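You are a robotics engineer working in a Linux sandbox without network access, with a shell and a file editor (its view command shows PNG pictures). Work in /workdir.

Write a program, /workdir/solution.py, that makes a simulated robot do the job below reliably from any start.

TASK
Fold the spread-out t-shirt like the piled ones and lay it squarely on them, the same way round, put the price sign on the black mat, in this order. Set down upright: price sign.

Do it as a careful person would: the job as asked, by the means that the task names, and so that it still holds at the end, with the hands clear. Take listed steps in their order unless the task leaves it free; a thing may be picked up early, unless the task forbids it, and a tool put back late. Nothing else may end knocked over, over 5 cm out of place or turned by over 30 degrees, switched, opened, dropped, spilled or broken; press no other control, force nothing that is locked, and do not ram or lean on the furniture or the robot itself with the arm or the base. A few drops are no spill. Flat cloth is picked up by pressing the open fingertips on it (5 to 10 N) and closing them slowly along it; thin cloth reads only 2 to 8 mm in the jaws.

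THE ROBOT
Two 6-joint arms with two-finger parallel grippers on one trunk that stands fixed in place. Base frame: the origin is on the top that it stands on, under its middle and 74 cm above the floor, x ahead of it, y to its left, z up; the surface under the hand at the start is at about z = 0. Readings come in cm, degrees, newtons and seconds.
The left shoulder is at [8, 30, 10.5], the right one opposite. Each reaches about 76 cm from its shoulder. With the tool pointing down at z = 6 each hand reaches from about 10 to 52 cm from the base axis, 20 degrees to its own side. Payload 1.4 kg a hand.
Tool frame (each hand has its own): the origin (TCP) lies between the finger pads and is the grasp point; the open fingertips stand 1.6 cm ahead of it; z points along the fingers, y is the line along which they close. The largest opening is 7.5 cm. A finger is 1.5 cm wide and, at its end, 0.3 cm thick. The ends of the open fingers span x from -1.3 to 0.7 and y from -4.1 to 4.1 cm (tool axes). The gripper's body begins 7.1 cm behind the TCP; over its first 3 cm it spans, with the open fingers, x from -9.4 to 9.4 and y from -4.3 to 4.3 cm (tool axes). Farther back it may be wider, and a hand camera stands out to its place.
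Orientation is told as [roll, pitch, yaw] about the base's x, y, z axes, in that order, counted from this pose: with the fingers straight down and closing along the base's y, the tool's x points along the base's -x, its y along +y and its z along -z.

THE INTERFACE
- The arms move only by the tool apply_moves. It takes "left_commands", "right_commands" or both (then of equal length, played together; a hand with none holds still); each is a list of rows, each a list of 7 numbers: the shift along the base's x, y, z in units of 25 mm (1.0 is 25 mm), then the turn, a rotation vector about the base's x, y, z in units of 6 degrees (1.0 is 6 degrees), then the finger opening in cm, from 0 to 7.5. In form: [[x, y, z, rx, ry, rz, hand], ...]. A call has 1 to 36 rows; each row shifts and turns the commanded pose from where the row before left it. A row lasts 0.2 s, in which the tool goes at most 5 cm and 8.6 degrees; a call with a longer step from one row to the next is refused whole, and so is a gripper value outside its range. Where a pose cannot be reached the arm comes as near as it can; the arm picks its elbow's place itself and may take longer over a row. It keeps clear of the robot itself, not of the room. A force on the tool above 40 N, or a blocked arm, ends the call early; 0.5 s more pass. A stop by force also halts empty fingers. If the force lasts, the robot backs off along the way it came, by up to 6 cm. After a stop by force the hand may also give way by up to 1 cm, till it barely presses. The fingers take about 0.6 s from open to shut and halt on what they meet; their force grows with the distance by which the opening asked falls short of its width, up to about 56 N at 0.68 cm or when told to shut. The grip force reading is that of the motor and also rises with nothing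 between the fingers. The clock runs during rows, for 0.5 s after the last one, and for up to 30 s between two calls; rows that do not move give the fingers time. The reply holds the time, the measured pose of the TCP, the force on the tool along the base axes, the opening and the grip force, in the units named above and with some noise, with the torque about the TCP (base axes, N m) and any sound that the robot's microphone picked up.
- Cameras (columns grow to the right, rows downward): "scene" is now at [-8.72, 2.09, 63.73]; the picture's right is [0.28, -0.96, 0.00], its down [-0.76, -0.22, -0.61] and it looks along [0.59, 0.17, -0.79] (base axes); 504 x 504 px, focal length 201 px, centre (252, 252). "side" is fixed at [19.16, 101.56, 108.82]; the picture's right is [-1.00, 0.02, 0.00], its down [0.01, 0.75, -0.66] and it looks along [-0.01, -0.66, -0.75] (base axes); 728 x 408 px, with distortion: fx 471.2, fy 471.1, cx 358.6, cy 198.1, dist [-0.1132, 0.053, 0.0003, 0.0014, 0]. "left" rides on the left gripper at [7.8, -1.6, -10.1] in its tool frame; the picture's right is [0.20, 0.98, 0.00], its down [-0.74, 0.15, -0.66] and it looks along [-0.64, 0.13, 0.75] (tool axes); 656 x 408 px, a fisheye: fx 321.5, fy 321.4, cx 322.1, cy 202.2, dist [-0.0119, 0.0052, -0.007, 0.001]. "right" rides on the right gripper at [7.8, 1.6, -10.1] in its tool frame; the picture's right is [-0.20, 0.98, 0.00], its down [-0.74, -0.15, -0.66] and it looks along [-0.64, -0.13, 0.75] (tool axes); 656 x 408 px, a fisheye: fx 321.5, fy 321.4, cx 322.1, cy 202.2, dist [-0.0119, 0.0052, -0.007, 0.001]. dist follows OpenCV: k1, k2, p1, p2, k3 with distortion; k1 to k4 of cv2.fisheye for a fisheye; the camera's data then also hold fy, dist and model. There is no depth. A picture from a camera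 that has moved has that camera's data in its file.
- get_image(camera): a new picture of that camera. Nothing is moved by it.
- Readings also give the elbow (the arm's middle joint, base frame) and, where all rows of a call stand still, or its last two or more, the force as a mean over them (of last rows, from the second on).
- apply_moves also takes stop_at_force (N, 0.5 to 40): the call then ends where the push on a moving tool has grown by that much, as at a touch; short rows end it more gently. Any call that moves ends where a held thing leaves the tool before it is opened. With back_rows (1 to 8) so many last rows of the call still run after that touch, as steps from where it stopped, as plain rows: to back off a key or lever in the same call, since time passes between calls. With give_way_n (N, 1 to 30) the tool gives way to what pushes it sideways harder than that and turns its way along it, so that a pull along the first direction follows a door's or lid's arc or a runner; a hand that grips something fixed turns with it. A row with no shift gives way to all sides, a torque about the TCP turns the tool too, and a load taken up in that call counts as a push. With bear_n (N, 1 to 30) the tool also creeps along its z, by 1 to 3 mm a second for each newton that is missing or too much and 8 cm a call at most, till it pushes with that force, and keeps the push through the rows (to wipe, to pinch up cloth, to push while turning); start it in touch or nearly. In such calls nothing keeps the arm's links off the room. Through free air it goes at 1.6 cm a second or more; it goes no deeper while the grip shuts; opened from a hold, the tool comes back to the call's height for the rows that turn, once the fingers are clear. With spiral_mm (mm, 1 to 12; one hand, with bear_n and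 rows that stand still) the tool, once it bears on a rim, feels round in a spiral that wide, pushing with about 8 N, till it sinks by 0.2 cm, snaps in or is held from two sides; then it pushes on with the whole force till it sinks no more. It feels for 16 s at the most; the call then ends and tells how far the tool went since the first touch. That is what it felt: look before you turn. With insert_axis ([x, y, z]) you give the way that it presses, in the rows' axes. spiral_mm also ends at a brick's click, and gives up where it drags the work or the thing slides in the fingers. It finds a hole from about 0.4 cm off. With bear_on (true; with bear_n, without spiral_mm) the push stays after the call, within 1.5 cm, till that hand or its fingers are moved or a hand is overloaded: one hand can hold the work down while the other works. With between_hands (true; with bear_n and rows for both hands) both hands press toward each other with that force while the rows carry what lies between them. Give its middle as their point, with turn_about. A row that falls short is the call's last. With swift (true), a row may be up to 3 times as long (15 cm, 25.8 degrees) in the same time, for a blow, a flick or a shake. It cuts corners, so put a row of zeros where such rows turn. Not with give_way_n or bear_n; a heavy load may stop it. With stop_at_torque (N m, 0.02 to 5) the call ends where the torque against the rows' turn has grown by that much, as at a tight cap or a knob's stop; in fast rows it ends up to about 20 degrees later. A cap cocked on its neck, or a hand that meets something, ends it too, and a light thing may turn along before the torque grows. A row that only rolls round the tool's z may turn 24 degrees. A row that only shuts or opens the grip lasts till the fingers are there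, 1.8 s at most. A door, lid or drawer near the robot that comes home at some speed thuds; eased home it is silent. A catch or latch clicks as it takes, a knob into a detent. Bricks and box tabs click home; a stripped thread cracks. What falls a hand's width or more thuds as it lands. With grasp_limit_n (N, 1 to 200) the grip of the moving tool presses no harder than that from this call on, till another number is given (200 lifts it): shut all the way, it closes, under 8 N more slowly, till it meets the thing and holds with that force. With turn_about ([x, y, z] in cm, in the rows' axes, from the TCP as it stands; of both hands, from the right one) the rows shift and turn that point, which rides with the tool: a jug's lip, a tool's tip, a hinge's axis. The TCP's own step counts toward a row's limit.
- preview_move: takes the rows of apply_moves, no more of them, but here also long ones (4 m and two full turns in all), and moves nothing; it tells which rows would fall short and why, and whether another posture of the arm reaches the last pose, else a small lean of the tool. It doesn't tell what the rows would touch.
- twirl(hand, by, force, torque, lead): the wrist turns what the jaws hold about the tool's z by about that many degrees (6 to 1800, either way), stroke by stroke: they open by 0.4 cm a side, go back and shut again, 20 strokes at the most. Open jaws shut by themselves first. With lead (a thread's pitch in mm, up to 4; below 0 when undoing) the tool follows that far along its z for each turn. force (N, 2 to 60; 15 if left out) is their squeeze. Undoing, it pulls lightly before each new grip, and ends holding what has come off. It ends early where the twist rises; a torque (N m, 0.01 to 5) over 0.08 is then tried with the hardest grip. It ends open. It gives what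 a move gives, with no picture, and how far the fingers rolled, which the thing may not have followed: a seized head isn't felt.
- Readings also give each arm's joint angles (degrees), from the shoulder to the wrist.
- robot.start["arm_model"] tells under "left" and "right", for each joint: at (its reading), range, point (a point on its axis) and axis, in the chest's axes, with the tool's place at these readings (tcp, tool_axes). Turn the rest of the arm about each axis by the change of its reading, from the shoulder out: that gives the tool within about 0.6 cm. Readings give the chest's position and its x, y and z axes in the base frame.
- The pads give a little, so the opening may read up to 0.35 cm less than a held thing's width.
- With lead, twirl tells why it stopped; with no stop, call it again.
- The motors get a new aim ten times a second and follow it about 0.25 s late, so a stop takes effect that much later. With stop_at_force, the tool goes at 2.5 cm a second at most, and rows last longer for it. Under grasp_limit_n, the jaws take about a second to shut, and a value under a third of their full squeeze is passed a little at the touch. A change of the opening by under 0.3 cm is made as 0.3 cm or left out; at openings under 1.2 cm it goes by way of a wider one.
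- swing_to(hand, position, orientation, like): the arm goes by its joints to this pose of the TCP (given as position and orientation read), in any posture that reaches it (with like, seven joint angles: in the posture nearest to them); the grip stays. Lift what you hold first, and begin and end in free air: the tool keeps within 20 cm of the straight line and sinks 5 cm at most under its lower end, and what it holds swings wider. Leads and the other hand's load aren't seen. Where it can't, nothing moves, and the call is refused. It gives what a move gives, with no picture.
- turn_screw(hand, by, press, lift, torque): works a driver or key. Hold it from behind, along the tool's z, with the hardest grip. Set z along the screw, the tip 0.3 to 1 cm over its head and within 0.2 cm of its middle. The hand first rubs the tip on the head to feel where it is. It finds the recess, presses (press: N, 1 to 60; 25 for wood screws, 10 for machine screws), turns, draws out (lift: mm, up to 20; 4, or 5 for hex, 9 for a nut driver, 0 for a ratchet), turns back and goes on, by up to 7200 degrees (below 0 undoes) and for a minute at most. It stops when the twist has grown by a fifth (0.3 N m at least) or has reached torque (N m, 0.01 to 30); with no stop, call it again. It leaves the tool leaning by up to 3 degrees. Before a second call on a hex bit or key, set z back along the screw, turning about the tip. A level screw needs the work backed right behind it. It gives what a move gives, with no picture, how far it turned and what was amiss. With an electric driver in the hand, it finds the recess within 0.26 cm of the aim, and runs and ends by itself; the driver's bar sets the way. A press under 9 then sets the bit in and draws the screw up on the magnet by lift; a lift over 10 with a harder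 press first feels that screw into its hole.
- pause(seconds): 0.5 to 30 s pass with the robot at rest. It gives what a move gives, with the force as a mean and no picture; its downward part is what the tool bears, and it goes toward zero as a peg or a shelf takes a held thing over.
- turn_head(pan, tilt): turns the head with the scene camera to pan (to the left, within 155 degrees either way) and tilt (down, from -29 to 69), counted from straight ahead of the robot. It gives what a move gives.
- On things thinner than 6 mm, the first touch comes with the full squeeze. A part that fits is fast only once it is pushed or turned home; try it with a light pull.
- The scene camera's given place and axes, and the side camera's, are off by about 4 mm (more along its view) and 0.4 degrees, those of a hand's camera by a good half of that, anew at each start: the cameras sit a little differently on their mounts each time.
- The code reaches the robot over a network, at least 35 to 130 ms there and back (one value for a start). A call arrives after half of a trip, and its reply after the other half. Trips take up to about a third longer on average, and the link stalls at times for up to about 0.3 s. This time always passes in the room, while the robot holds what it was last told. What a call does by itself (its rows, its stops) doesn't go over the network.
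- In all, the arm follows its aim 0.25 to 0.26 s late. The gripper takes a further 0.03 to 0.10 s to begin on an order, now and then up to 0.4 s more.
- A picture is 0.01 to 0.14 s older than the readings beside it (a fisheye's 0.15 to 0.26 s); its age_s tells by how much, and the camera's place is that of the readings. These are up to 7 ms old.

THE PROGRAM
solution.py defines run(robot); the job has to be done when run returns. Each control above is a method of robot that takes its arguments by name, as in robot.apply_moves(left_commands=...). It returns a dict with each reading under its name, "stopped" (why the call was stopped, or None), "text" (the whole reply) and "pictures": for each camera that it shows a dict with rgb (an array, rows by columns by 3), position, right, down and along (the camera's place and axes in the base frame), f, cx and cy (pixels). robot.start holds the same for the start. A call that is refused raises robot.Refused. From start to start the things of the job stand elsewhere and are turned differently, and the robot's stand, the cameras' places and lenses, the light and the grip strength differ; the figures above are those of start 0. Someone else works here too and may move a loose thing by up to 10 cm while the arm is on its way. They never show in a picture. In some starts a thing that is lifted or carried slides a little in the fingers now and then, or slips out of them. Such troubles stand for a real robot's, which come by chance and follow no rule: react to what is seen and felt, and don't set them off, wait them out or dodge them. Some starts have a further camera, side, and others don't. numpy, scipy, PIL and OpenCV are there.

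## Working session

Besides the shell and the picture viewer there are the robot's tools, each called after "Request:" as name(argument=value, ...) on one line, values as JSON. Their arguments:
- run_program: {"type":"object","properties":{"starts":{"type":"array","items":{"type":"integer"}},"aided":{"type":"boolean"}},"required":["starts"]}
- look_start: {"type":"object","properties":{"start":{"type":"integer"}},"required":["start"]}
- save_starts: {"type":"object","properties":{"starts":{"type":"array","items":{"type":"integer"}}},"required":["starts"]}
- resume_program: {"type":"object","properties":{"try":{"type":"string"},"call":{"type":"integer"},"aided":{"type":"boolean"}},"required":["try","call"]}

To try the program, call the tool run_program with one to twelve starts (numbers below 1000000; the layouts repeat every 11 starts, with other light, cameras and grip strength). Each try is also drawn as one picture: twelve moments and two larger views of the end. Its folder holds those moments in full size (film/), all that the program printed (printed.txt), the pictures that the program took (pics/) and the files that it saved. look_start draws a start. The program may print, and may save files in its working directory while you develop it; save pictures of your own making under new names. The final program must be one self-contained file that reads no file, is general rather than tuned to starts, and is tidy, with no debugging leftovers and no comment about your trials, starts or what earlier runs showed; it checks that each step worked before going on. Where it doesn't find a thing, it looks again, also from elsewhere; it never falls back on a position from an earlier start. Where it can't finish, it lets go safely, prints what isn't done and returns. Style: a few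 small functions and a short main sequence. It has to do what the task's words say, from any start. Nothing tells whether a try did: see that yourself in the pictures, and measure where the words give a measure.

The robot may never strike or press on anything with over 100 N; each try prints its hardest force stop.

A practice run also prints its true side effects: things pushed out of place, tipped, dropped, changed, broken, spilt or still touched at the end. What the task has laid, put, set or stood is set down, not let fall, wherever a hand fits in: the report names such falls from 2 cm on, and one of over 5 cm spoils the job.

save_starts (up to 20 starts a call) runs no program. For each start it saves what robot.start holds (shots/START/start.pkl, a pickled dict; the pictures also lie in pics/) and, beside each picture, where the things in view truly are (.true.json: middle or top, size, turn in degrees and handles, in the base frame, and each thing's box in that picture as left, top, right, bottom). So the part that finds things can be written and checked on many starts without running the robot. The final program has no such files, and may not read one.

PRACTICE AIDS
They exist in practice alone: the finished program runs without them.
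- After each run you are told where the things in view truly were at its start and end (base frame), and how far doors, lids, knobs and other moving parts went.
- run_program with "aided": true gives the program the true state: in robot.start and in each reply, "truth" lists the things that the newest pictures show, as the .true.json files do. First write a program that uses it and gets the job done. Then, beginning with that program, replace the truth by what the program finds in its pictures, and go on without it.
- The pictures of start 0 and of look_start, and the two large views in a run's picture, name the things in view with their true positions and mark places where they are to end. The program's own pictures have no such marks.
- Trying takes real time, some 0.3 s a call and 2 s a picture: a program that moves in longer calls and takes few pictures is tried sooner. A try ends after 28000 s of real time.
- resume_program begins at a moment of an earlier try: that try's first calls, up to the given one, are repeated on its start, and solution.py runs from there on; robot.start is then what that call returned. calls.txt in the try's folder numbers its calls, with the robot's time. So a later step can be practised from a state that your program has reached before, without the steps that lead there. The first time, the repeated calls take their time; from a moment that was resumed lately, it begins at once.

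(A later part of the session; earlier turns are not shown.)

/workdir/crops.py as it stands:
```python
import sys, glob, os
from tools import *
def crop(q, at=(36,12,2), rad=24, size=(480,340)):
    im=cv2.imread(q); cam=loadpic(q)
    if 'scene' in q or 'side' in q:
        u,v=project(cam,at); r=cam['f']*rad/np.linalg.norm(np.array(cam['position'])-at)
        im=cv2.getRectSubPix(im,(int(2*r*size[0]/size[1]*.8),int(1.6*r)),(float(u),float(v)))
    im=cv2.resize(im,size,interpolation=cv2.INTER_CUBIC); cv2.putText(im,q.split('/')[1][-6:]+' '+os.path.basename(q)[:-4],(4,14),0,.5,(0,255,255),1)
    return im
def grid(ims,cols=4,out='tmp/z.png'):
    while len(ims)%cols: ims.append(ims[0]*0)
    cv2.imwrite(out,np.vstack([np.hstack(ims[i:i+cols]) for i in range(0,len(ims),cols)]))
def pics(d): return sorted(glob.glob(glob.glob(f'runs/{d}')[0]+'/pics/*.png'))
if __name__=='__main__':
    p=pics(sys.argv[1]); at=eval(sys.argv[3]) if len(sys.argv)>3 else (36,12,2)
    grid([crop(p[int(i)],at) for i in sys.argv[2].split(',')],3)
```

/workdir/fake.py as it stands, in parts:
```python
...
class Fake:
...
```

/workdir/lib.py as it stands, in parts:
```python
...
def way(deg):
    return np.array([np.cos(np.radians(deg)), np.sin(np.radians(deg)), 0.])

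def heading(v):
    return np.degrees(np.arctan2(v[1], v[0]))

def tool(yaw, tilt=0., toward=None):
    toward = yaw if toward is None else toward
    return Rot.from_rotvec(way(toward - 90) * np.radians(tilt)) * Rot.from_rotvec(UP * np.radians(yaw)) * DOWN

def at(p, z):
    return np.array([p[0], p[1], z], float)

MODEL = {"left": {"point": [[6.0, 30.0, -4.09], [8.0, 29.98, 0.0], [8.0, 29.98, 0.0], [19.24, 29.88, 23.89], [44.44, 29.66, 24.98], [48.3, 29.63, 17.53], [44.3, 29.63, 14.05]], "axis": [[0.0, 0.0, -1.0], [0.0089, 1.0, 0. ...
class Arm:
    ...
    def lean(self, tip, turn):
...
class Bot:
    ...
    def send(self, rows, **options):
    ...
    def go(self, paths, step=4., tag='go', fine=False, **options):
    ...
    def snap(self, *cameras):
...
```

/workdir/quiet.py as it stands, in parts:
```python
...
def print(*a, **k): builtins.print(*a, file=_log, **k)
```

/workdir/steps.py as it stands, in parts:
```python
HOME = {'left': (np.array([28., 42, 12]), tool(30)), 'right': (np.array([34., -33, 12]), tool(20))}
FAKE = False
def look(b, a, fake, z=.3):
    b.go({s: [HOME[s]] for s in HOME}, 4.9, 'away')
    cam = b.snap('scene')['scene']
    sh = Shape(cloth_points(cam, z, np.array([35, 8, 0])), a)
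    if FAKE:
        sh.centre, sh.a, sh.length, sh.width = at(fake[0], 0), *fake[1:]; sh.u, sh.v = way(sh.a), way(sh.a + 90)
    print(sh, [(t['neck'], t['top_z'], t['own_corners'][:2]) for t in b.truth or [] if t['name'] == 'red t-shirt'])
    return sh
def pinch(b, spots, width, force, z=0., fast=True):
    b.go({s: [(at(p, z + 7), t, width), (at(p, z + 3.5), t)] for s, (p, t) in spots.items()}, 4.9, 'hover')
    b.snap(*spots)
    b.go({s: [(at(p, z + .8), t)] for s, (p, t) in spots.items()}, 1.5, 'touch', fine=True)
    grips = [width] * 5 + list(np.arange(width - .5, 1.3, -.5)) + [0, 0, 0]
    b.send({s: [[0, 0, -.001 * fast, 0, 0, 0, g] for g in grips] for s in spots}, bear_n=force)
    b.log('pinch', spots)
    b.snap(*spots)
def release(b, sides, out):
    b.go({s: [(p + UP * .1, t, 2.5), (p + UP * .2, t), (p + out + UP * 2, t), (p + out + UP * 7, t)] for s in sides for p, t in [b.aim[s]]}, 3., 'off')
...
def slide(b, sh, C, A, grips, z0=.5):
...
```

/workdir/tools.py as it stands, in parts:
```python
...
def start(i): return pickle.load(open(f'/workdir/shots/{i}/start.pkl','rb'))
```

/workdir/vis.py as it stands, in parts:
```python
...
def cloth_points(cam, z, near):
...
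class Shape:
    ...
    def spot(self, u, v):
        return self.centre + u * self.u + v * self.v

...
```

Request:
resume_program(try="009_start3", call=65, aided=true)

```text
start 3: the program ran to its end; ended at 128 s after 31 calls; force stops 0; side effects: none; picture: runs/011_start3/film.png
truly, at the start (base frame, cm): red t-shirt middle [35.4, 11.7, 0.2], its own corners (two of the hem, then the upper outer ends) [[59.7, -3.3, 0.2], [57.3, 29.9, 0.2], [22.2, 36.0, 0.3], [25.8, -14.3, 0.3]], the middle of its top edge [15.2, 10.2, 0.2], 100% lying open; price sign middle [2.1, -13.1, 3.0], turned -128.0 degrees; black mat top [21.0, 47.0, 0.2], turned 90.0 degrees; folded red t-shirt middle [44.2, 52.2, 3.1], turned 91.0 degrees; folded red t-shirt middle [43.1, 52.9, 1.0], turned 89.0 degrees
truly, at the end (base frame, cm): red t-shirt middle [48.1, 49.1, 4.8], its own corners (two of the hem, then the upper outer ends) [[46.9, 42.0, 0.2], [38.2, 50.0, 5.6], [43.7, 46.4, 6.1], [43.3, 45.8, 5.1]], the middle of its top edge [36.8, 49.1, 4.9], 30% lying open; price sign middle [2.1, -13.1, 3.0], turned -128.0 degrees; black mat top [21.0, 47.0, 0.2], turned 90.0 degrees; folded red t-shirt middle [43.2, 53.0, 1.0], turned 89.0 degrees; folded red t-shirt middle [44.6, 52.6, 3.1], turned 93.0 degrees
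away 91s  |l [27.8 42.  11.9] e[-0.2  0.  -0.1] r[0 0 0] F[-5 -2 -3] g2.49 |r [ 33.7 -32.9  11.4] e[-0.3  0.1 -0.6] r[0 1 0] F[ 1  0 -3] g2.49
<[37.4 13. ] a=48.3 22.3x20.6> [([30.3, 8.0, 0.2], 3.9, [[44.6, 11.1, 0.1], [36.2, 16.7, 0.1]])]
down 94s  |l [36.6 13.1  3.2] e[-0.8  0.1  0.7] r[0 2 0] F[0 0 2] g7.50
slide 98s  |l [26.3 29.2  1. ] e[ 0.8 -0.8 -0.5] r[-1 -1  3] F[ 4 -3  5] g7.50
up 100s  |l [25.5 29.8  8.9] e[-0.  -0.2 -0.1] r[0 1 2] F[-1  0 -2] g7.50
aside 102s  |l [13.9 58.3 14.5] e[-0.1  0.3  0.5] r[1 1 0] F[-3 -5 -3] g7.50
<[26.1 28.6] a=4.1 22.4x21.3>
hover 104s  |l [34.4 37.2  5.9] e[-0.3 -0.2  0.9] r[0 1 2] F[-1  1  1] g4.50
touch 106s  |l [35.1 37.5  2.6] e[0.4 0.1 0.3] r[0 0 2] F[1 0 2] g4.50
pinch 114s  |l [35.3 37.4  0.6] F[ 3  0 10] g0.75
lift 116s  |l [34.9 37.3  7.2] e[ 0.2 -0.  -1.3] r[0 1 3] F[ 0  1 -3] g0.66
drag 118s  |l [41.3 45.1  7.3] e[-0.1 -0.4 -0.2] r[0 0 2] F[-8 -4 -3] g0.48
drag 120s  |l [47.5 52.5  7.1] e[-0.6 -1.   0.1] r[-1  1  2] F[-8 -5 -2] g0.48
drag 122s  |l [53.4 59.2  6.5] e[-0.3 -1.3  0. ] r[-2  1  1] F[4 0 3] g0.48
off 124s  |l [54.1 60.   9.8] e[ 0.4 -0.4 -2.2] r[-2  1  1] F[ 0  0 -2] g2.97
view 126s  |l [36.7 51.8 24.1] e[ 0.7 -0.2  0.1] r[ 0 -1  2] F[2 1 4] g7.47
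aside 128s  |l [13.8 58.  14.1] e[-0.2  0.   0.1] r[0 1 0] F[-1  0  2] g7.47
[{'name': 'red t-shirt', 'centre': [48.1, 49.1, 4.8], 'corners': [[42.1, 37.2, 1.8], [59.0, 43.4, 2.8], [54.9, 60.3, 4.9], [36.6, 59.4, 4.5]], 'top_z': 7.7, 'own_corners': [[46.9, 42.0, 0.2], [38.2, 50.0, 5.6], [43.7, 46.4, 6.1], [43.3, 45.8, 5.1]], 'lies_open': 0.3, 'neck': [36.8, 49.1, 4.9]}, {'name': 'folded red t-shirt', 'centre': [43.2, 53.0, 1.0], 'size': [18.9, 22.9, 2.1], 'yaw': 89.0, 'tilt': 0, 'foot_top_z': [-0.2, 2.2]}, {'name': 'folded red t-shirt', 'centre': [44.6, 52.6, 3.1], 'size': [18.9, 22.9, 2.1], 'yaw': 93.0, 'tilt': 0, 'foot_top_z': [2.1, 4.2]}]
```

```bash
cd /workdir && python crops.py 011_start3 2,3,4,6,7,8,9,10,11,12,13,14 "(42,45,3)"
```

```text
(no output)
```

View /workdir/tmp/z.png

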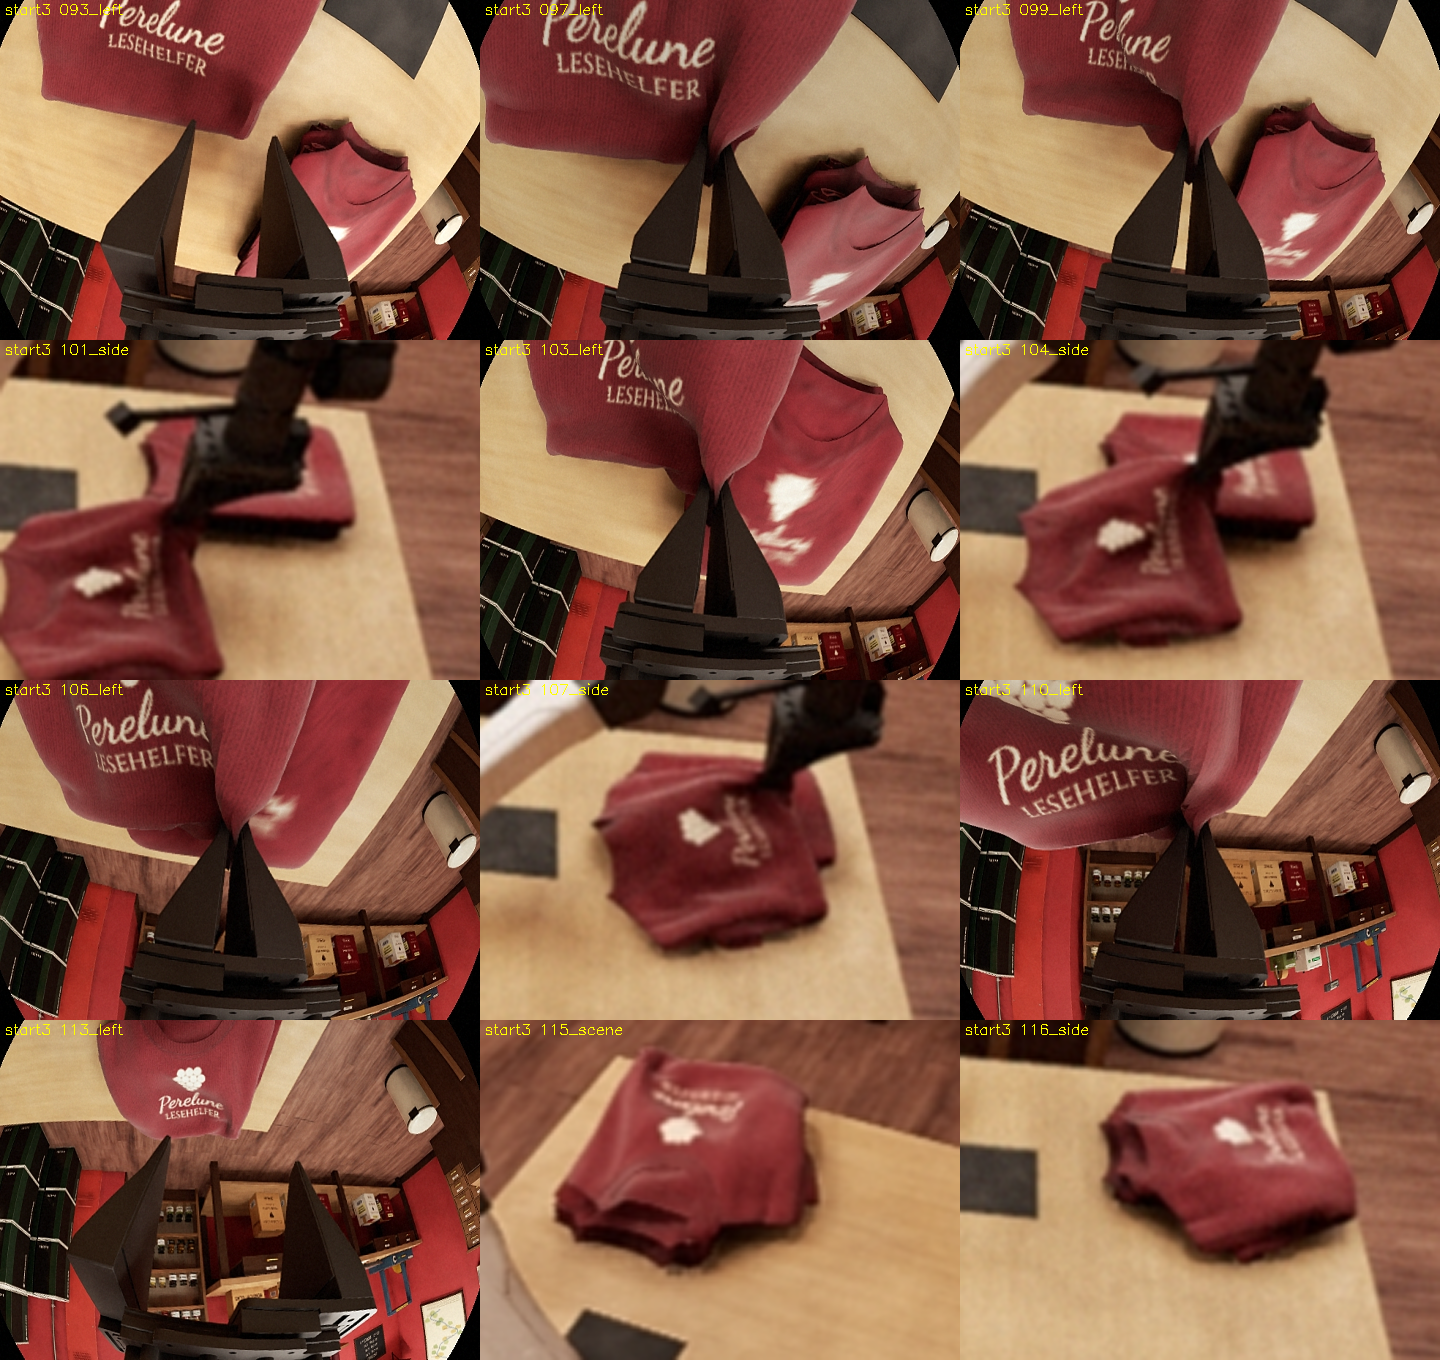

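```bash
cd /workdir && cat > e8.py <<'EOF'
PILE = np.array([43.8, 52.5, 0])
def show(b, *cams):
    b.snap(*cams)
    for t in b.truth:
        if 'folded' in t['name']: print('   ', t['centre'], t['yaw'], t['tilt'])
        elif 'shirt' in t['name']: print('   ', t)
def run(robot):
    b = Bot(robot)
    sh = look(b, 45, ((37.3, 13.2), 47, 22.3, 20.6), 1.5)
    C = np.array([19., 8., 0]); c, a = sh.centre, sh.a
    b.go({'left': [(at(c, 10), tool(a), 7.5), (at(c, 2.5), tool(a))]}, 4.5, 'down')
    b.send({'left': [[0] * 6 + [7.5]] * 4}, bear_n=3)
    z = b.aim['left'][0][2]
    b.go({'left': [(at(C, z), tool(-4))]}, 2., 'slide', bear_n=3)
    b.go({'left': [(at(C, 11), tool(0)), (at(PILE, 11), tool(0)), (at(PILE, 5.2), tool(0))]}, 4., 'up')
    show(b, 'side')
    b.send({'left': [[0] * 6 + [7.5]] * 4}, bear_n=3)
    z = b.aim['left'][0][2]
    b.go({'left': [(at(PILE - [0, 8, 0], z), tool(0))]}, 1.5, 'slide', bear_n=3)
    show(b, 'side', 'left')
EOF
cat lib.py vis.py steps.py e8.py > solution.py
```

```text
(no output)
```

Request:
resume_program(try="009_start3", call=65, aided=true)

```text
start 3: the program ran to its end; ended at 105 s after 11 calls; force stops 0; side effects: tee pile is still touched; picture: runs/012_start3/film.png
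truly, at the start (base frame, cm): red t-shirt middle [35.4, 11.7, 0.2], its own corners (two of the hem, then the upper outer ends) [[59.7, -3.3, 0.2], [57.3, 29.9, 0.2], [22.2, 36.0, 0.3], [25.8, -14.3, 0.3]], the middle of its top edge [15.2, 10.2, 0.2], 100% lying open; price sign middle [2.1, -13.1, 3.0], turned -128.0 degrees; black mat top [21.0, 47.0, 0.2], turned 90.0 degrees; folded red t-shirt middle [44.2, 52.2, 3.1], turned 91.0 degrees; folded red t-shirt middle [43.1, 52.9, 1.0], turned 89.0 degrees
truly, at the end (base frame, cm): red t-shirt middle [23.4, 7.7, 1.3], its own corners (two of the hem, then the upper outer ends) [[24.2, 1.0, 0.1], [22.9, 10.9, 0.1], [18.0, 6.4, 0.9], [17.9, 6.7, 0.1]], the middle of its top edge [11.7, 10.0, 0.2], 31% lying open; price sign middle [2.1, -13.1, 3.0], turned -128.0 degrees; black mat top [21.0, 47.0, 0.2], turned 90.0 degrees; folded red t-shirt middle [43.9, 46.5, 3.0], turned 89.0 degrees; folded red t-shirt middle [43.1, 50.9, 1.1], turned 88.0 degrees
away 91s  |l [27.8 42.  11.9] e[-0.2  0.  -0.1] r[0 0 0] F[-5 -2 -3] g2.49 |r [ 33.7 -32.9  11.4] e[-0.3  0.1 -0.6] r[0 1 0] F[ 1  0 -3] g2.49
<[37.4 13. ] a=48.3 22.3x20.6> [([30.3, 8.0, 0.2], 3.9, [[44.6, 11.1, 0.1], [36.2, 16.7, 0.1]])]
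down 94s  |l [36.6 13.1  3.2] e[-0.8  0.1  0.7] r[0 2 0] F[0 0 2] g7.50
slide 98s  |l [20.1  7.1  1.2] e[ 1.1 -0.9 -0.2] r[-1 -1  3] F[ 4 -2  6] g7.50
up 102s  |l [43.4 52.5  5.3] e[-0.4  0.   0.1] r[1 1 2] F[-11  -5  -4] g7.50
    {'name': 'red t-shirt', 'centre': [23.4, 7.7, 1.3], 'corners': [[31.6, -2.9, 1.4], [32.3, 16.7, 1.9], [13.8, 19.8, 1.2], [13.7, -3.6, 0.8]], 'top_z': 3.9, 'own_corners': [[24.2, 1.0, 0.1], [22.9, 10.9, 0.1], [18.0, 6.4, 0.9], [17.9, 6.7, 0.1]], 'lies_open': 0.31, 'neck': [11.7, 10.0, 0.2]}
    [44.2, 52.2, 3.1] 91.0 0
    [43.1, 52.9, 1.0] 89.0 0
slide 105s  |l [43.4 45.5  4. ] e[-0.4  1.   0.5] r[2 1 1] F[8 6 4] g7.50
    {'name': 'red t-shirt', 'centre': [23.4, 7.7, 1.3], 'corners': [[31.6, -2.9, 1.4], [32.3, 16.7, 1.9], [13.8, 19.8, 1.2], [13.7, -3.6, 0.8]], 'top_z': 3.9, 'own_corners': [[24.2, 1.0, 0.1], [22.9, 10.9, 0.1], [18.0, 6.4, 0.9], [17.9, 6.7, 0.1]], 'lies_open': 0.31, 'neck': [11.7, 10.0, 0.2]}
    [43.9, 46.5, 3.0] 89.0 1
    [43.1, 50.9, 1.1] 88.0 1
```

```bash
cd /workdir && python - <<'EOF'
import json,glob
for i in sorted(int(d.split('/')[-1]) for d in glob.glob('shots/*')):
    T={}
    for f in glob.glob(f'shots/{i}/pics/*.true.json'):
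        for t in json.load(open(f))['things']: T[t['name']+str(t.get('centre'))]=t
    print(i,[(t['name'][:8],t.get('centre',t.get('top'))[:2],t.get('yaw')) for t in T.values()])
EOF
cat e5.py; cat tmp/k1.py | head -20; cat tools.py
```

```text
0 [('red t-sh', [34.5, 12.1], None), ('price si', [16.4, -16.8], 103.0), ('black ma', [21.0, 47.0], 90.0), ('folded r', [44.2, 52.2], 91.0), ('folded r', [43.1, 52.9], 89.0)]
1 [('red t-sh', [29.6, 3.5], None), ('price si', [5.8, -14.6], 131.0), ('black ma', [21.0, 47.0], 90.0), ('folded r', [44.2, 52.2], 91.0), ('folded r', [43.1, 52.9], 89.0)]
2 [('red t-sh', [31.8, 7.8], None), ('price si', [10.7, -14.0], -60.0), ('black ma', [21.0, 47.0], 90.0), ('folded r', [44.2, 52.2], 91.0), ('folded r', [43.1, 52.9], 89.0)]
3 [('red t-sh', [35.4, 11.7], None), ('price si', [2.1, -13.1], -128.0), ('black ma', [21.0, 47.0], 90.0), ('folded r', [44.2, 52.2], 91.0), ('folded r', [43.1, 52.9], 89.0)]
4 [('red t-sh', [33.3, 11.3], None), ('price si', [7.7, -9.5], -133.0), ('black ma', [21.0, 47.0], 90.0), ('folded r', [44.2, 52.2], 91.0), ('folded r', [43.1, 52.9], 89.0)]
5 [('red t-sh', [31.8, 12.5], None), ('price si', [1.6, -12.9], -110.0), ('black ma', [21.0, 47.0], 90.0), ('folded r', [44.2, 52.2], 91.0), ('folded r', [43.1, 52.9], 89.0)]
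6 [('red t-sh', [34.2, 5.0], None), ('price si', [1.7, -17.4], -119.0), ('black ma', [21.0, 47.0], 90.0), ('folded r', [44.2, 52.2], 91.0), ('folded r', [43.1, 52.9], 89.0)]
7 [('red t-sh', [30.3, 8.9], None), ('price si', [2.7, -16.4], 53.0), ('black ma', [21.0, 47.0], 90.0), ('folded r', [44.2, 52.2], 91.0), ('folded r', [43.1, 52.9], 89.0)]
8 [('red t-sh', [31.0, 8.1], None), ('price si', [10.0, -11.1], 103.0), ('black ma', [21.0, 47.0], 90.0), ('folded r', [44.2, 52.2], 91.0), ('folded r', [43.1, 52.9], 89.0)]
9 [('red t-sh', [35.3, 10.4], None), ('price si', [4.0, -15.4], -16.0), ('black ma', [21.0, 47.0], 90.0), ('folded r', [44.2, 52.2], 91.0), ('folded r', [43.1, 52.9], 89.0)]
10 [('red t-sh', [34.0, 10.3], None), ('price si', [0.3, -15.2], 38.0), ('black ma', [21.0, 47.0], 90.0), ('folded r', [44.2, 52.2], 91.0), ('folded r', [43.1, 52.9], 89.0)]
11 [('red t-sh', [34.5, 12.1], None), ('price si', [16.4, -16.8], 103.0), ('black ma', [21.0, 47.0], 90.0), ('folded r', [44.2, 52.2], 91.0), ('folded r', [43.1, 52.9], 89.0)]
12 [('red t-sh', [29.6, 3.5], None), ('price si', [5.8, -14.6], 131.0), ('black ma', [21.0, 47.0], 90.0), ('folded r', [44.2, 52.2], 91.0), ('folded r', [43.1, 52.9], 89.0)]
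13 [('red t-sh', [31.8, 7.8], None), ('price si', [10.7, -14.0], -60.0), ('black ma', [21.0, 47.0], 90.0), ('folded r', [44.2, 52.2], 91.0), ('folded r', [43.1, 52.9], 89.0)]
14 [('red t-sh', [35.4, 11.7], None), ('price si', [2.1, -13.1], -128.0), ('black ma', [21.0, 47.0], 90.0), ('folded r', [44.2, 52.2], 91.0), ('folded r', [43.1, 52.9], 89.0)]
15 [('red t-sh', [33.3, 11.3], None), ('price si', [7.7, -9.5], -133.0), ('black ma', [21.0, 47.0], 90.0), ('folded r', [44.2, 52.2], 91.0), ('folded r', [43.1, 52.9], 89.0)]
16 [('red t-sh', [31.8, 12.5], None), ('price si', [1.6, -12.9], -110.0), ('black ma', [21.0, 47.0], 90.0), ('folded r', [44.2, 52.2], 91.0), ('folded r', [43.1, 52.9], 89.0)]
17 [('red t-sh', [34.2, 5.0], None), ('price si', [1.7, -17.4], -119.0), ('black ma', [21.0, 47.0], 90.0), ('folded r', [44.2, 52.2], 91.0), ('folded r', [43.1, 52.9], 89.0)]
18 [('red t-sh', [30.3, 8.9], None), ('price si', [2.7, -16.4], 53.0), ('black ma', [21.0, 47.0], 90.0), ('folded r', [44.2, 52.2], 91.0), ('folded r', [43.1, 52.9], 89.0)]
19 [('red t-sh', [31.0, 8.1], None), ('price si', [10.0, -11.1], 103.0), ('black ma', [21.0, 47.0], 90.0), ('folded r', [44.2, 52.2], 91.0), ('folded r', [43.1, 52.9], 89.0)]
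def run(robot):
    b = Bot(robot)
    P = dict(width=4.5, taut=.4, drag=1.5, inset=2.2, hw=4.5, hf=6, htaut=.3, fast=True, bias=1.2, h=17, back=5, end=16)
    sh = look(b, 72, ((37.6, 5.3), 72.5, 43.2, 18.8), 1.)
    slide(b, sh, np.array([32., 9, 0]), 40, {'left': (14.5, 3), 'right': (-14, -3)}, 1.)
    sh = look(b, 42, ((32, 9), 42, 43.2, 18.8), 1.)
    half(b, sh, P)
    sh = look(b, 42, ((37.6, 5.3), 72.5, 43.2, 18.8), 1.5)
    b.snap('side')
import sys; sys.path.insert(0,'/workdir')
from lib import *
from kin import *
from fake import selfclear, lowest
S=start(0); arms={s:Arm(m,np.array(S['chest position'])) for s,m in S['arm_model'].items()}
def ev(tag,l,r):
    out=[]
    for s,(p,t) in (('left',l),('right',r)):
        t2=arms[s].lean(p,t); q,e=ikt(s,p,t2); out.append((q,e,np.degrees(np.arccos(-t2.apply(UP)[2]))))
    cl=clearance(out[0][0],out[1][0])
    print(f"{tag:34s} err {out[0][1]:.1f} {out[1][1]:.1f} tilt {out[0][2]:.0f} {out[1][2]:.0f} roll {out[0][0][6]:.0f} {out[1][0][6]:.0f} clear {cl} self {selfclear('left',out[0][0])[0]} {selfclear('right',out[1][0])[0]} low {lowest('left',out[0][0]):.1f} {lowest('right',out[1][0]):.1f}")
if __name__=='__main__':
  for a,c in ((71,[37,5.4,0]),(55,[37,5,0]),(35,[35,5,0]),(0,[35,3,0])):
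    c=np.array(c,float); u,v=way(a),way(a+90)
    for name,tl,tr,w in (('L along R across',tool(a-90,28,a-90),tool(a),8),('both across',tool(a,35,a-90),tool(a,0 if a>50 else 25,a+90),9),('both along',tool(a-90,28,a-90),tool(a+90,10 if a>50 else 25,a+90),7.5)):
        for z,d in ((0.3,0),(24,-8)):
            ev(f'{a} {name} z{z}',(at(c+w*v+d*u,z),tl),(at(c-w*v+d*u,z),tr))
import numpy as np, cv2, pickle, json
def project(cam, P):
    P=np.asarray(P,float)
    d=P-np.asarray(cam['position'],float)
    x=d@np.asarray(cam['right']); y=d@np.asarray(cam['down']); z=d@np.asarray(cam['along'])
    fy=cam.get('fy',cam['f'])
    if cam.get('model')=='fisheye':
        r=np.hypot(x,y); t=np.arctan2(r,z); k=cam['dist']
        td=t*(1+k[0]*t**2+k[1]*t**4+k[2]*t**6+k[3]*t**8); s=td/np.maximum(r,1e-9)
        u,v=x*s,y*s; ok=t<1.25
    else:
        ok=z>1; z=np.maximum(z,1); u,v=x/z,y/z
        if 'dist' in cam:
            k1,k2,p1,p2,k3=cam['dist']; r2=u*u+v*v; g=1+k1*r2+k2*r2**2+k3*r2**3
            u,v=u*g+2*p1*u*v+p2*(r2+2*u*u), v*g+p1*(r2+2*v*v)+2*p2*u*v
    return np.stack([np.where(ok,cam['cx']+cam['f']*u,-1e4),np.where(ok,cam['cy']+fy*v,-1e4)],-1)
def ortho(cam,z=0.3,x=(-10,70),y=(-45,75),s=8,grid=True):
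    xs=x[1]-(np.arange(int((x[1]-x[0])*s))+.5)/s; ys=y[1]-(np.arange(int((y[1]-y[0])*s))+.5)/s
    X,Y=np.meshgrid(xs,ys,indexing='ij')
    uv=project(cam,np.stack([X,Y,np.full_like(X,z)],-1)).astype(np.float32)-0.5
    im=cv2.remap(cam['rgb'],uv[...,0],uv[...,1],cv2.INTER_CUBIC)[:,:,::-1].copy()
    if grid:
        for gx in range(int(np.ceil(x[0]/10))*10,int(x[1]),10):
            for gy in range(int(np.ceil(y[0]/10))*10,int(y[1]),10):
                p=(int((y[1]-gy)*s),int((x[1]-gx)*s)); cv2.drawMarker(im,p,(255,255,0),cv2.MARKER_CROSS,7)
                if gx==int(np.ceil(x[0]/10))*10: cv2.putText(im,str(gy),(p[0]+3,p[1]-3),0,.4,(255,255,0))
                if gy==int(np.ceil(y[0]/10))*10: cv2.putText(im,str(gx),(p[0]-22,p[1]-3),0,.4,(255,255,0))
    return im
def loadpic(path):
    cam=json.load(open(path[:-4]+'.json')); cam['rgb']=cv2.imread(path)[:,:,::-1].copy(); return cam
def start(i): return pickle.load(open(f'/workdir/shots/{i}/start.pkl','rb'))
```

```bash
cd /workdir && ls runs/012_start3/pics/*.png runs/009_start3/pics/*.png runs/012_start3/film && python - <<'EOF'
from crops import *
p=pics('012_start3'); q=pics('009_start3')
ims=[crop(p[0],(37,13,2),20),crop(p[1],(20,8,2),20)]+[crop(x,(35,10,2),26) for x in q[-10:]]
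grid(ims,3)
EOF
```

```text
runs/009_start3/pics/055_scene.png
runs/009_start3/pics/062_scene.png
runs/009_start3/pics/064_left.png
runs/009_start3/pics/065_right.png
runs/009_start3/pics/070_left.png
runs/009_start3/pics/071_right.png
runs/009_start3/pics/073_scene.png
runs/009_start3/pics/075_left.png
runs/009_start3/pics/076_right.png
runs/009_start3/pics/080_scene.png
runs/009_start3/pics/081_side.png
runs/012_start3/pics/084_scene.png
runs/012_start3/pics/090_side.png
runs/012_start3/pics/094_side.png
runs/012_start3/pics/095_left.png

runs/012_start3/film:
00_87s.png
01_87s.png
02_91s.png
03_91s.png
04_91s.png
05_98s.png
06_98s.png
07_103s.png
08_103s.png
09_103s.png
10_105s.png
11_105s.png
```

View /workdir/tmp/z.png

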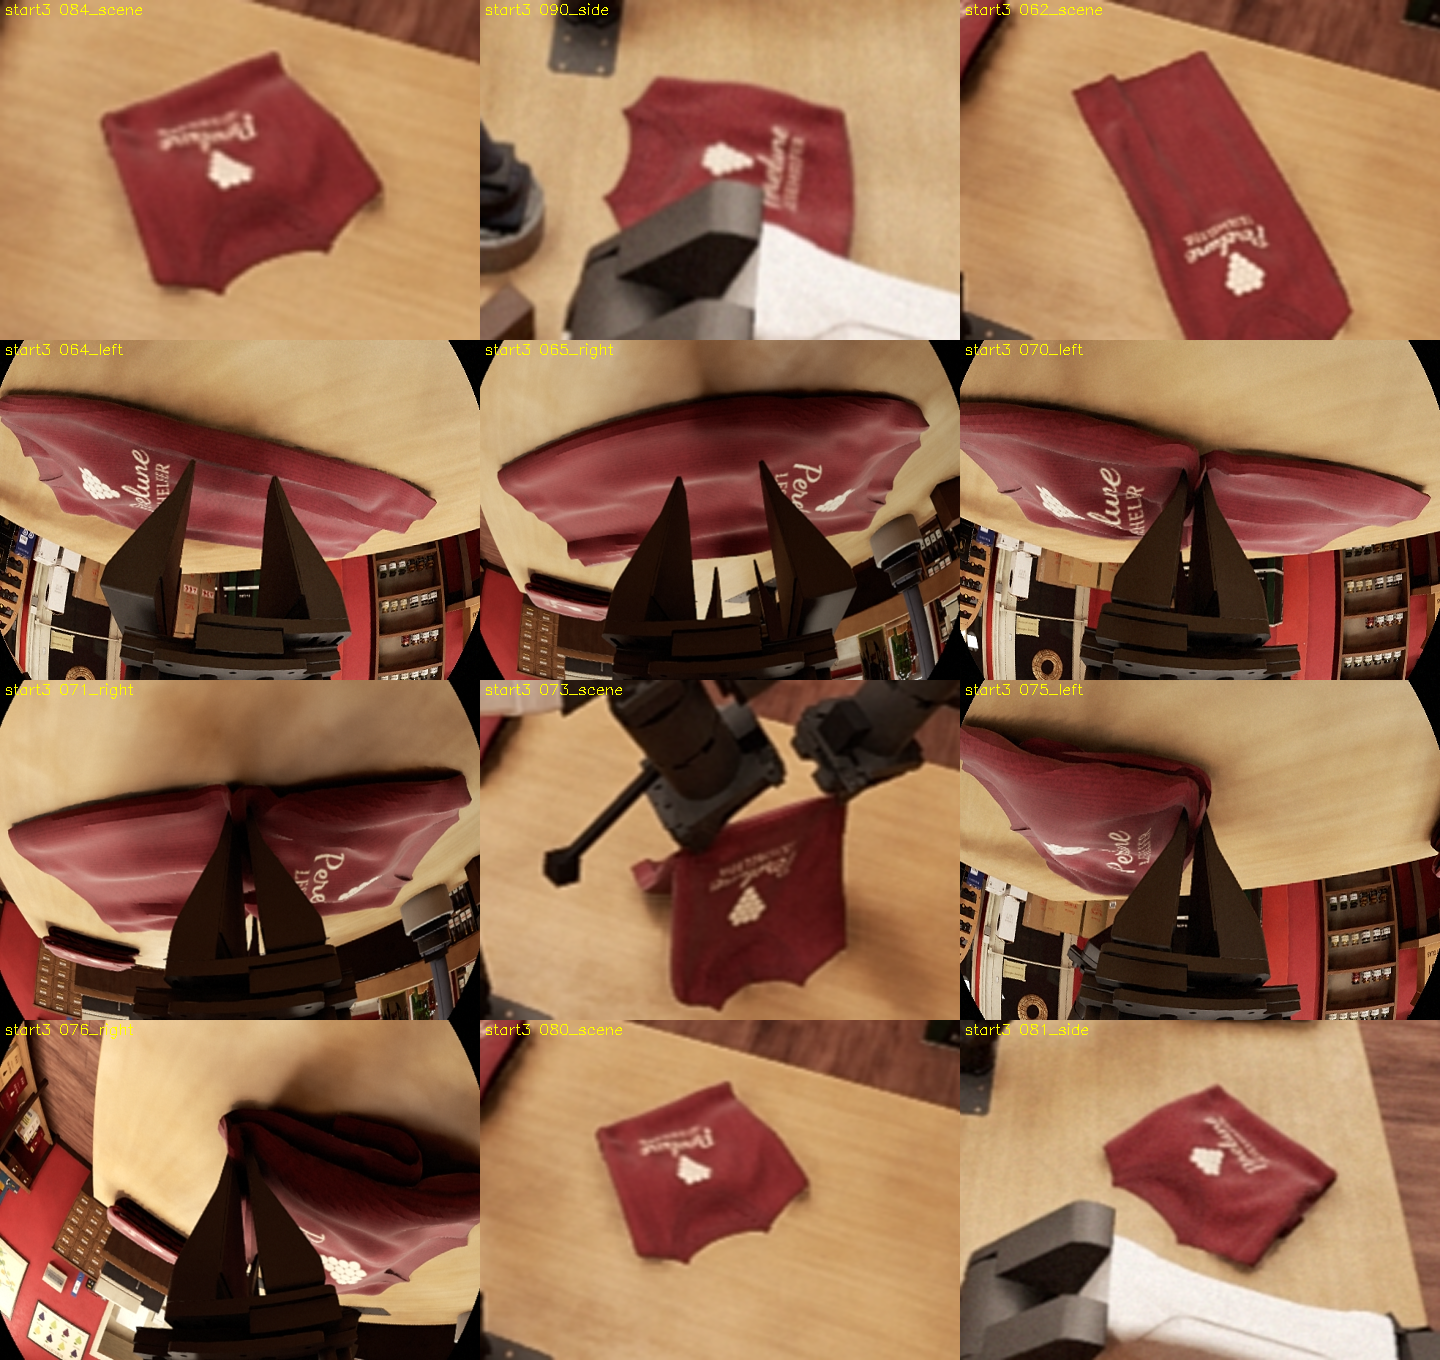

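```bash
cd /workdir && cat > e9.py <<'EOF'
def show(b, *cams):
    b.snap(*cams)
    for t in b.truth:
        if 'folded' in t['name']: print('   ', t['centre'], t['yaw'], t['tilt'])
        elif 'shirt' in t['name']: print('   ', {k: t[k] for k in ('corners', 'top_z', 'own_corners', 'neck')})
def true_pile(b, fake):
    if FAKE: return at(fake[0], 0), fake[1]
    t = max([t for t in b.truth if 'folded' in t['name']], key=lambda t: t['centre'][2])
    return at(t['centre'], 0), (t['yaw'] - 90 + 90) % 180 - 90
def push(b, c0, a0, c1, a1, side, tilt):
    span = np.linalg.norm(c1 - c0); t0, t1 = -side * way(a0 + 90) * span, -side * way(a1 + 90) * span
    path = []
    for k in np.linspace(0, 1, 9):
        c = c0 + (3 * k * k - 2 * k ** 3) * (c1 - c0) + k * (1 - k) ** 2 * t0 - k * k * (1 - k) * t1
        d = (6 * k - 6 * k * k) * (c1 - c0) + (1 - k) * (1 - 3 * k) * t0 - k * (2 - 3 * k) * t1
        a = heading(d); path.append((at(c - way(a) * 10.2, 1.1), tool(a + 180, tilt, a)))
    p, t = path[0]; p = p + side * way(a0 + 90) * 2.5
    b.go({'left': [(at(b.aim['left'][0], 12), b.aim['left'][1], 7.5), (at(p, 12), t), (at(p, 3), t)]}, 4.9, 'over')
    b.go({'left': [(p, t)]}, 2., 'down', fine=True)
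    b.snap('left')
    b.go({'left': path}, 1.5, 'push')
    b.snap('left')
    p, t = b.aim['left']; p = p + side * way(a1 + 90) * 2.5
    b.go({'left': [(p, t), (at(p, 12), t)]}, 4, 'off')
def lay(b, sh, C, A, P):
    w = sh.width / 2 - P['inset']
    def spots(c, a, z, w):
        return {'left': (at(c + w * way(a + 90), z), tool(a - 90, 28, a - 90)), 'right': (at(c - w * way(a + 90), z), tool(a + 90, 18, a + 90))}
    c = sh.spot(P['bias'], 0)
    pinch(b, spots(c, sh.a, 0, w), P['hw'], P['hf'])
    w += P['htaut']
    def path(*keys):
        return {s: [spots(c, a, z, w)[s] for c, a, z in keys] for s in HOME}
    b.go(path((c, sh.a, 5), (c, sh.a, 28)), 3., 'lift')
    b.snap('scene', 'side')
    b.go(path((C - 15 * way(A), A, 28), (C - 15 * way(A), A, 23.5)), 2.5, 'carry')
    b.snap('scene', 'side')
    b.go(path(*[(C + u * way(A), A, z) for u, z in ((-9, 21), (1, 13.5), (8.5, 8.5), (10.4, 6.5))]), 2., 'lay')
    b.snap('left', 'right')
    release(b, HOME, way(A) * 1.5)
def run(robot):
    b = Bot(robot)
    P = dict(inset=2.2, hw=4.5, hf=6, htaut=.3, bias=1.2)
    sh = look(b, 72, ((37.6, 5.3), 72.5, 43.2, 18.8), 1.)
    slide(b, sh, np.array([33., 3, 0]), -12, {'left': (13, 4), 'right': (-13, -4)}, 1.)
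    b.go({'left': [(at([30, 35], 12), tool(0))], 'right': [HOME['right']]}, 4.9, 'home')
    show(b, 'side', 'scene')
    c0, a0 = true_pile(b, ((44, 52.3), 0))
    push(b, c0, a0, np.array([38.5, 25.5, 0]), -15, 1, 0)
    sh = look(b, -10, ((33, 3), -10, 43.2, 18.8), 1.) if FAKE else None
    if not FAKE:
        b.go({'left': [(at([22, 50], 14), tool(50))]}, 4.9, 'aside')
        cam = b.snap('scene')['scene']; pts = cloth_points(cam, 1, np.array([33, 0, 0]))
        sh = Shape(pts[(pts - [33, 3, 0]) @ way(80) < 11], -10); print(sh)
    show(b, 'side')
    c1, a1 = true_pile(b, ((38.5, 25.5), -15))
    lay(b, sh, c1, a1, P)
    b.go({'left': [(at([22, 50], 14), tool(50))], 'right': [HOME['right']]}, 4.9, 'aside')
    show(b, 'scene', 'side')
    c1, a1 = true_pile(b, ((38.5, 25.5), -15))
    push(b, c1, a1, c0, a0, -1, 20)
    b.go({'left': [(at([14, 58], 14), tool(70))]}, 4.9, 'aside')
    show(b, 'scene', 'side')
EOF
cat lib.py vis.py steps.py e9.py > solution.py && python - <<'EOF' 2>&1 | grep -v '^    \[' | cut -c1-150 | grep -B0 -A1 '!!!'
import solution, fake
solution.FAKE=True
solution.run(fake.Fake(3,True))
EOF
```

```text
    !!! 16 rows err 0.0 right 15 | arms 2.9 elbow motor 15 | self 6.7 cam mastfoot right 14 | low 8.8
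spin 9s  |l [46.5  4.2  1. ] e[0. 0. 1.] r[0 0 0] F[0 1 1] g6.00 |r [19.5  1.8  1. ] e[ 0. -0.  1.] r[0 0 0] F[0 0 0] g6.00
    !!! 2 rows err 0.0 right 1 | arms 2.6 elbow motor 0 | self 9.0 cam mastfoot right 0 | low 12.2
up 10s  |l [46.5  4.2  9. ] e[ 0. -0.  1.] r[0 0 0] F[0 1 1] g6.00 |r [19.5  1.8  9. ] e[ 0. -0.  1.] r[0 0 0] F[0 0 0] g6.00
--
    !!! 17 rows err 3.7 left 16 | arms 4.7 body body 16 | self 10.6 cam upper right 5 | low 23.7
carry 41s  |l [26.  36.6 24.5] e[ 0. -0.  1.] r[0 0 0] F[0 1 1] g0.30 |r [22.1 22.1 24.5] e[-0. -0.  1.] r[0 0 0] F[0 0 0] g0.30
    !!! 18 rows err 3.3 left 0 | arms 4.8 body body 0 | self 15.5 body upper left 0 | low 8.1
lay 45s  |l [50.5 30.1  7.5] e[ 0. -0.  1.] r[0 0 0] F[0 1 1] g0.30 |r [46.6 15.6  7.5] e[-0. -0.  1.] r[0 0 0] F[0 0 0] g0.30
```

```bash
cd /workdir && sed -i 's/np.array(\[33., 3, 0\]), -12, {.left.: (13, 4), .right.: (-13, -4)}/np.array([33., 3, 0]), -7, {"left": (14, 5), "right": (-12, -5)}/; s/38.5, 25.5, 0\]), -15/38., 25, 0]), -6/; s/((38.5, 25.5), -15)/((38, 25), -6)/g; s/((33, 3), -10,/((33, 3), -5,/; s/way(80) < 11\], -10/way(85) < 11], -5/' e9.py && cat lib.py vis.py steps.py e9.py > solution.py && python - <<'EOF' 2>&1 | grep -v '^    \[' | cut -c1-150 | grep -B0 -A1 '!!!'
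import solution, fake
solution.FAKE=True
solution.run(fake.Fake(3,True))
EOF
```

```text
(no output)
```

Request:
resume_program(try="005_start3", call=43, aided=true)

```text
start 3: the program crashed; ended at 99 s after 28 calls; force stops 0; side effects: tee pile was pushed out of place; festival tee is still touched; picture: runs/013_start3/film.png
truly, at the start (base frame, cm): red t-shirt middle [35.4, 11.7, 0.2], its own corners (two of the hem, then the upper outer ends) [[59.7, -3.3, 0.2], [57.3, 29.9, 0.2], [22.2, 36.0, 0.3], [25.8, -14.3, 0.3]], the middle of its top edge [15.2, 10.2, 0.2], 100% lying open; price sign middle [2.1, -13.1, 3.0], turned -128.0 degrees; black mat top [21.0, 47.0, 0.2], turned 90.0 degrees; folded red t-shirt middle [44.2, 52.2, 3.1], turned 91.0 degrees; folded red t-shirt middle [43.1, 52.9, 1.0], turned 89.0 degrees
truly, at the end (base frame, cm): red t-shirt middle [33.8, 3.2, 16.9], its own corners (two of the hem, then the upper outer ends) [[35.5, -4.2, 6.7], [34.9, 10.1, 5.5], [33.9, 4.3, 10.2], [35.0, 0.4, 10.2]], the middle of its top edge [33.0, 5.9, 6.9], 12% lying open; price sign middle [2.1, -13.1, 3.0], turned -128.0 degrees; black mat top [21.0, 47.0, 0.2], turned 90.0 degrees; folded red t-shirt middle [38.0, 27.3, 3.1], turned 85.0 degrees; folded red t-shirt middle [37.2, 28.0, 1.0], turned 85.0 degrees
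-1] F[-4  5  6] g6.03 |r [20.6 -0.2  0.9] e[0.1 0.3 0.9] r[1 0 2] F[5 2 7] g6.00
up 66s  |l [47.3  6.7  6.3] e[-0.2  0.4 -1.7] r[ 1  1 -2] F[ 5 -2  1] g6.03 |r [20.6  0.3  7.3] e[ 0.1  0.8 -0.7] r[2 0 1] F[ 0  0 -3] g6.03
home 68s  |l [30.2 35.1 10.6] e[ 0.2  0.1 -1.4] r[1 0 0] F[6 0 2] g6.03 |r [ 33.6 -32.2  12.2] e[-0.4  0.8  0.2] r[ 1  0 -2] F[-5  0 -4] g6.03
    {'corners': [[54.7, -6.8, 0.6], [55.3, 10.4, 1.2], [14.0, 12.8, 1.5], [14.0, -4.9, 0.1]], 'top_z': 2.6, 'own_corners': [[54.4, -2.3, 0.2], [55.0, 5.4, 0.2], [21.4, -0.3, 0.5], [23.1, 5.1, 0.1]], 'neck': [13.2, 5.0, 0.2]}
    [44.2, 52.2, 3.1] 91.0 0
    [43.1, 52.9, 1.0] 89.0 0
over 72s  |l [43.7 65.5  1.6] e[-0.3  0.6 -1.4] r[ 0  2 -3] F[-3 -4 -2] g7.50
down 73s  |l [43.8 65.1  1.5] e[-0.2  0.2  0.4] r[ 0  1 -2] F[3 4 2] g7.50
push 79s  |l [39.7 37.4  0.1] e[ 0.7  2.2 -1. ] r[ 3 -1 -3] F[5 6 3] g7.50
off 81s  |l [39.7 38.2  9.9] e[ 0.4  0.6 -2.1] r[ 0  0 -2] F[ 1 -1 -1] g7.50
aside 82s  |l [22.1 50.7 12.4] e[ 0.1  0.7 -1.6] r[0 1 1] F[4 3 2] g7.50
<[32.6  1.7] a=-0.3 43.2x17.8>
    {'corners': [[54.7, -6.8, 0.6], [55.3, 10.4, 1.2], [14.0, 12.8, 1.5], [14.0, -4.9, 0.1]], 'top_z': 2.6, 'own_corners': [[54.4, -2.3, 0.2], [55.0, 5.4, 0.2], [21.4, -0.3, 0.5], [23.1, 5.1, 0.1]], 'neck': [13.2, 5.0, 0.2]}
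    [38.0, 27.3, 3.1] 85.0 0
    [37.2, 28.0, 1.0] 85.0 0
hover 87s  |l [33.1  9.4  2.7] e[-0.8  1.  -0.8] r[ 2 -1  0] F[0 1 0] g4.50 |r [33.4 -4.8  4.3] e[-0.4  0.2  0.8] r[-2  2  0] F[ 0 -1  0] g4.53
touch 88s  |l [34.1  8.4  0.9] e[0.2 0.1 0.1] r[ 1 -2 -1] F[-3  4  4] g4.50 |r [33.9 -4.5  1.1] e[0.1 0.5 0.3] r[-1  1  1] F[ 0 -1  2] g4.53
pinch 96s  |l [35.1  7.5  1. ] F[-2  2  9] g0.78 |r [34.5 -4.   0.7] F[-1  0  8] g0.66
lift 99s  |l [33.3  9.1 26.4] e[-0.6  0.5 -1.6] r[ 2 -1 -1] F[-2 -1 -2] g0.75 |r [34.  -4.5 26.3] e[ 0.2  0.8 -1.7] r[-2  2  1] F[ 1 -1 -2] g0.63
Traceback (most recent call last):
  File "solution.py", line 284, in run
    lay(b, sh, c1, a1, P)
    ~~~^^^^^^^^^^^^^^^^^^
  File "solution.py", line 263, in lay
    b.go(path((C - 15 * way(A), A, 28), (C - 15 * way(A), A, 23.5)), 2.5, 'carry')
    ~~~~^^^^^^^^^^^^^^^^^^^^^^^^^^^^^^^^^^^^^^^^^^^^^^^^^^^^^^^^^^^^^^^^^^^^^^^^^^
  File "solution.py", line 101, in go
    raise RuntimeError('no path')
RuntimeError: no path
```

```bash
cd /workdir && python - <<'EOF'
from crops import *
p=pics('013_start3'); print([x.split('/')[-1] for x in p])
grid([crop(x,(35,15,6),34) for x in p[1:]][:12],3)
from lib import *
from tools import start
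S=start(3); arm=Arm(MODEL['right'],np.array(S['chest position']))
for k in np.linspace(0,1,9):
    p=np.array([34,-4.5,28])*(1-k)+k*np.array([22.4,21.5,28])
    t=tool(85,18,85); r=arm.lean(p,t); print(p,np.degrees((r*t.inv()).magnitude()).round())
EOF
```

```text
['055_scene.png', '062_side.png', '063_scene.png', '066_left.png', '070_left.png', '073_scene.png', '074_side.png', '076_left.png', '077_right.png', '082_left.png', '083_right.png', '085_scene.png', '086_side.png']
[34.  -4.5 28. ] 18.0
[32.5 -1.2 28. ] 18.0
[31.1  2.  28. ] 18.0
[29.6  5.2 28. ] 19.0
[28.2  8.5 28. ] 21.0
[26.8 11.8 28. ] 24.0
[25.3 15.  28. ] 27.0
[23.8 18.2 28. ] 30.0
[22.4 21.5 28. ] 34.0
```

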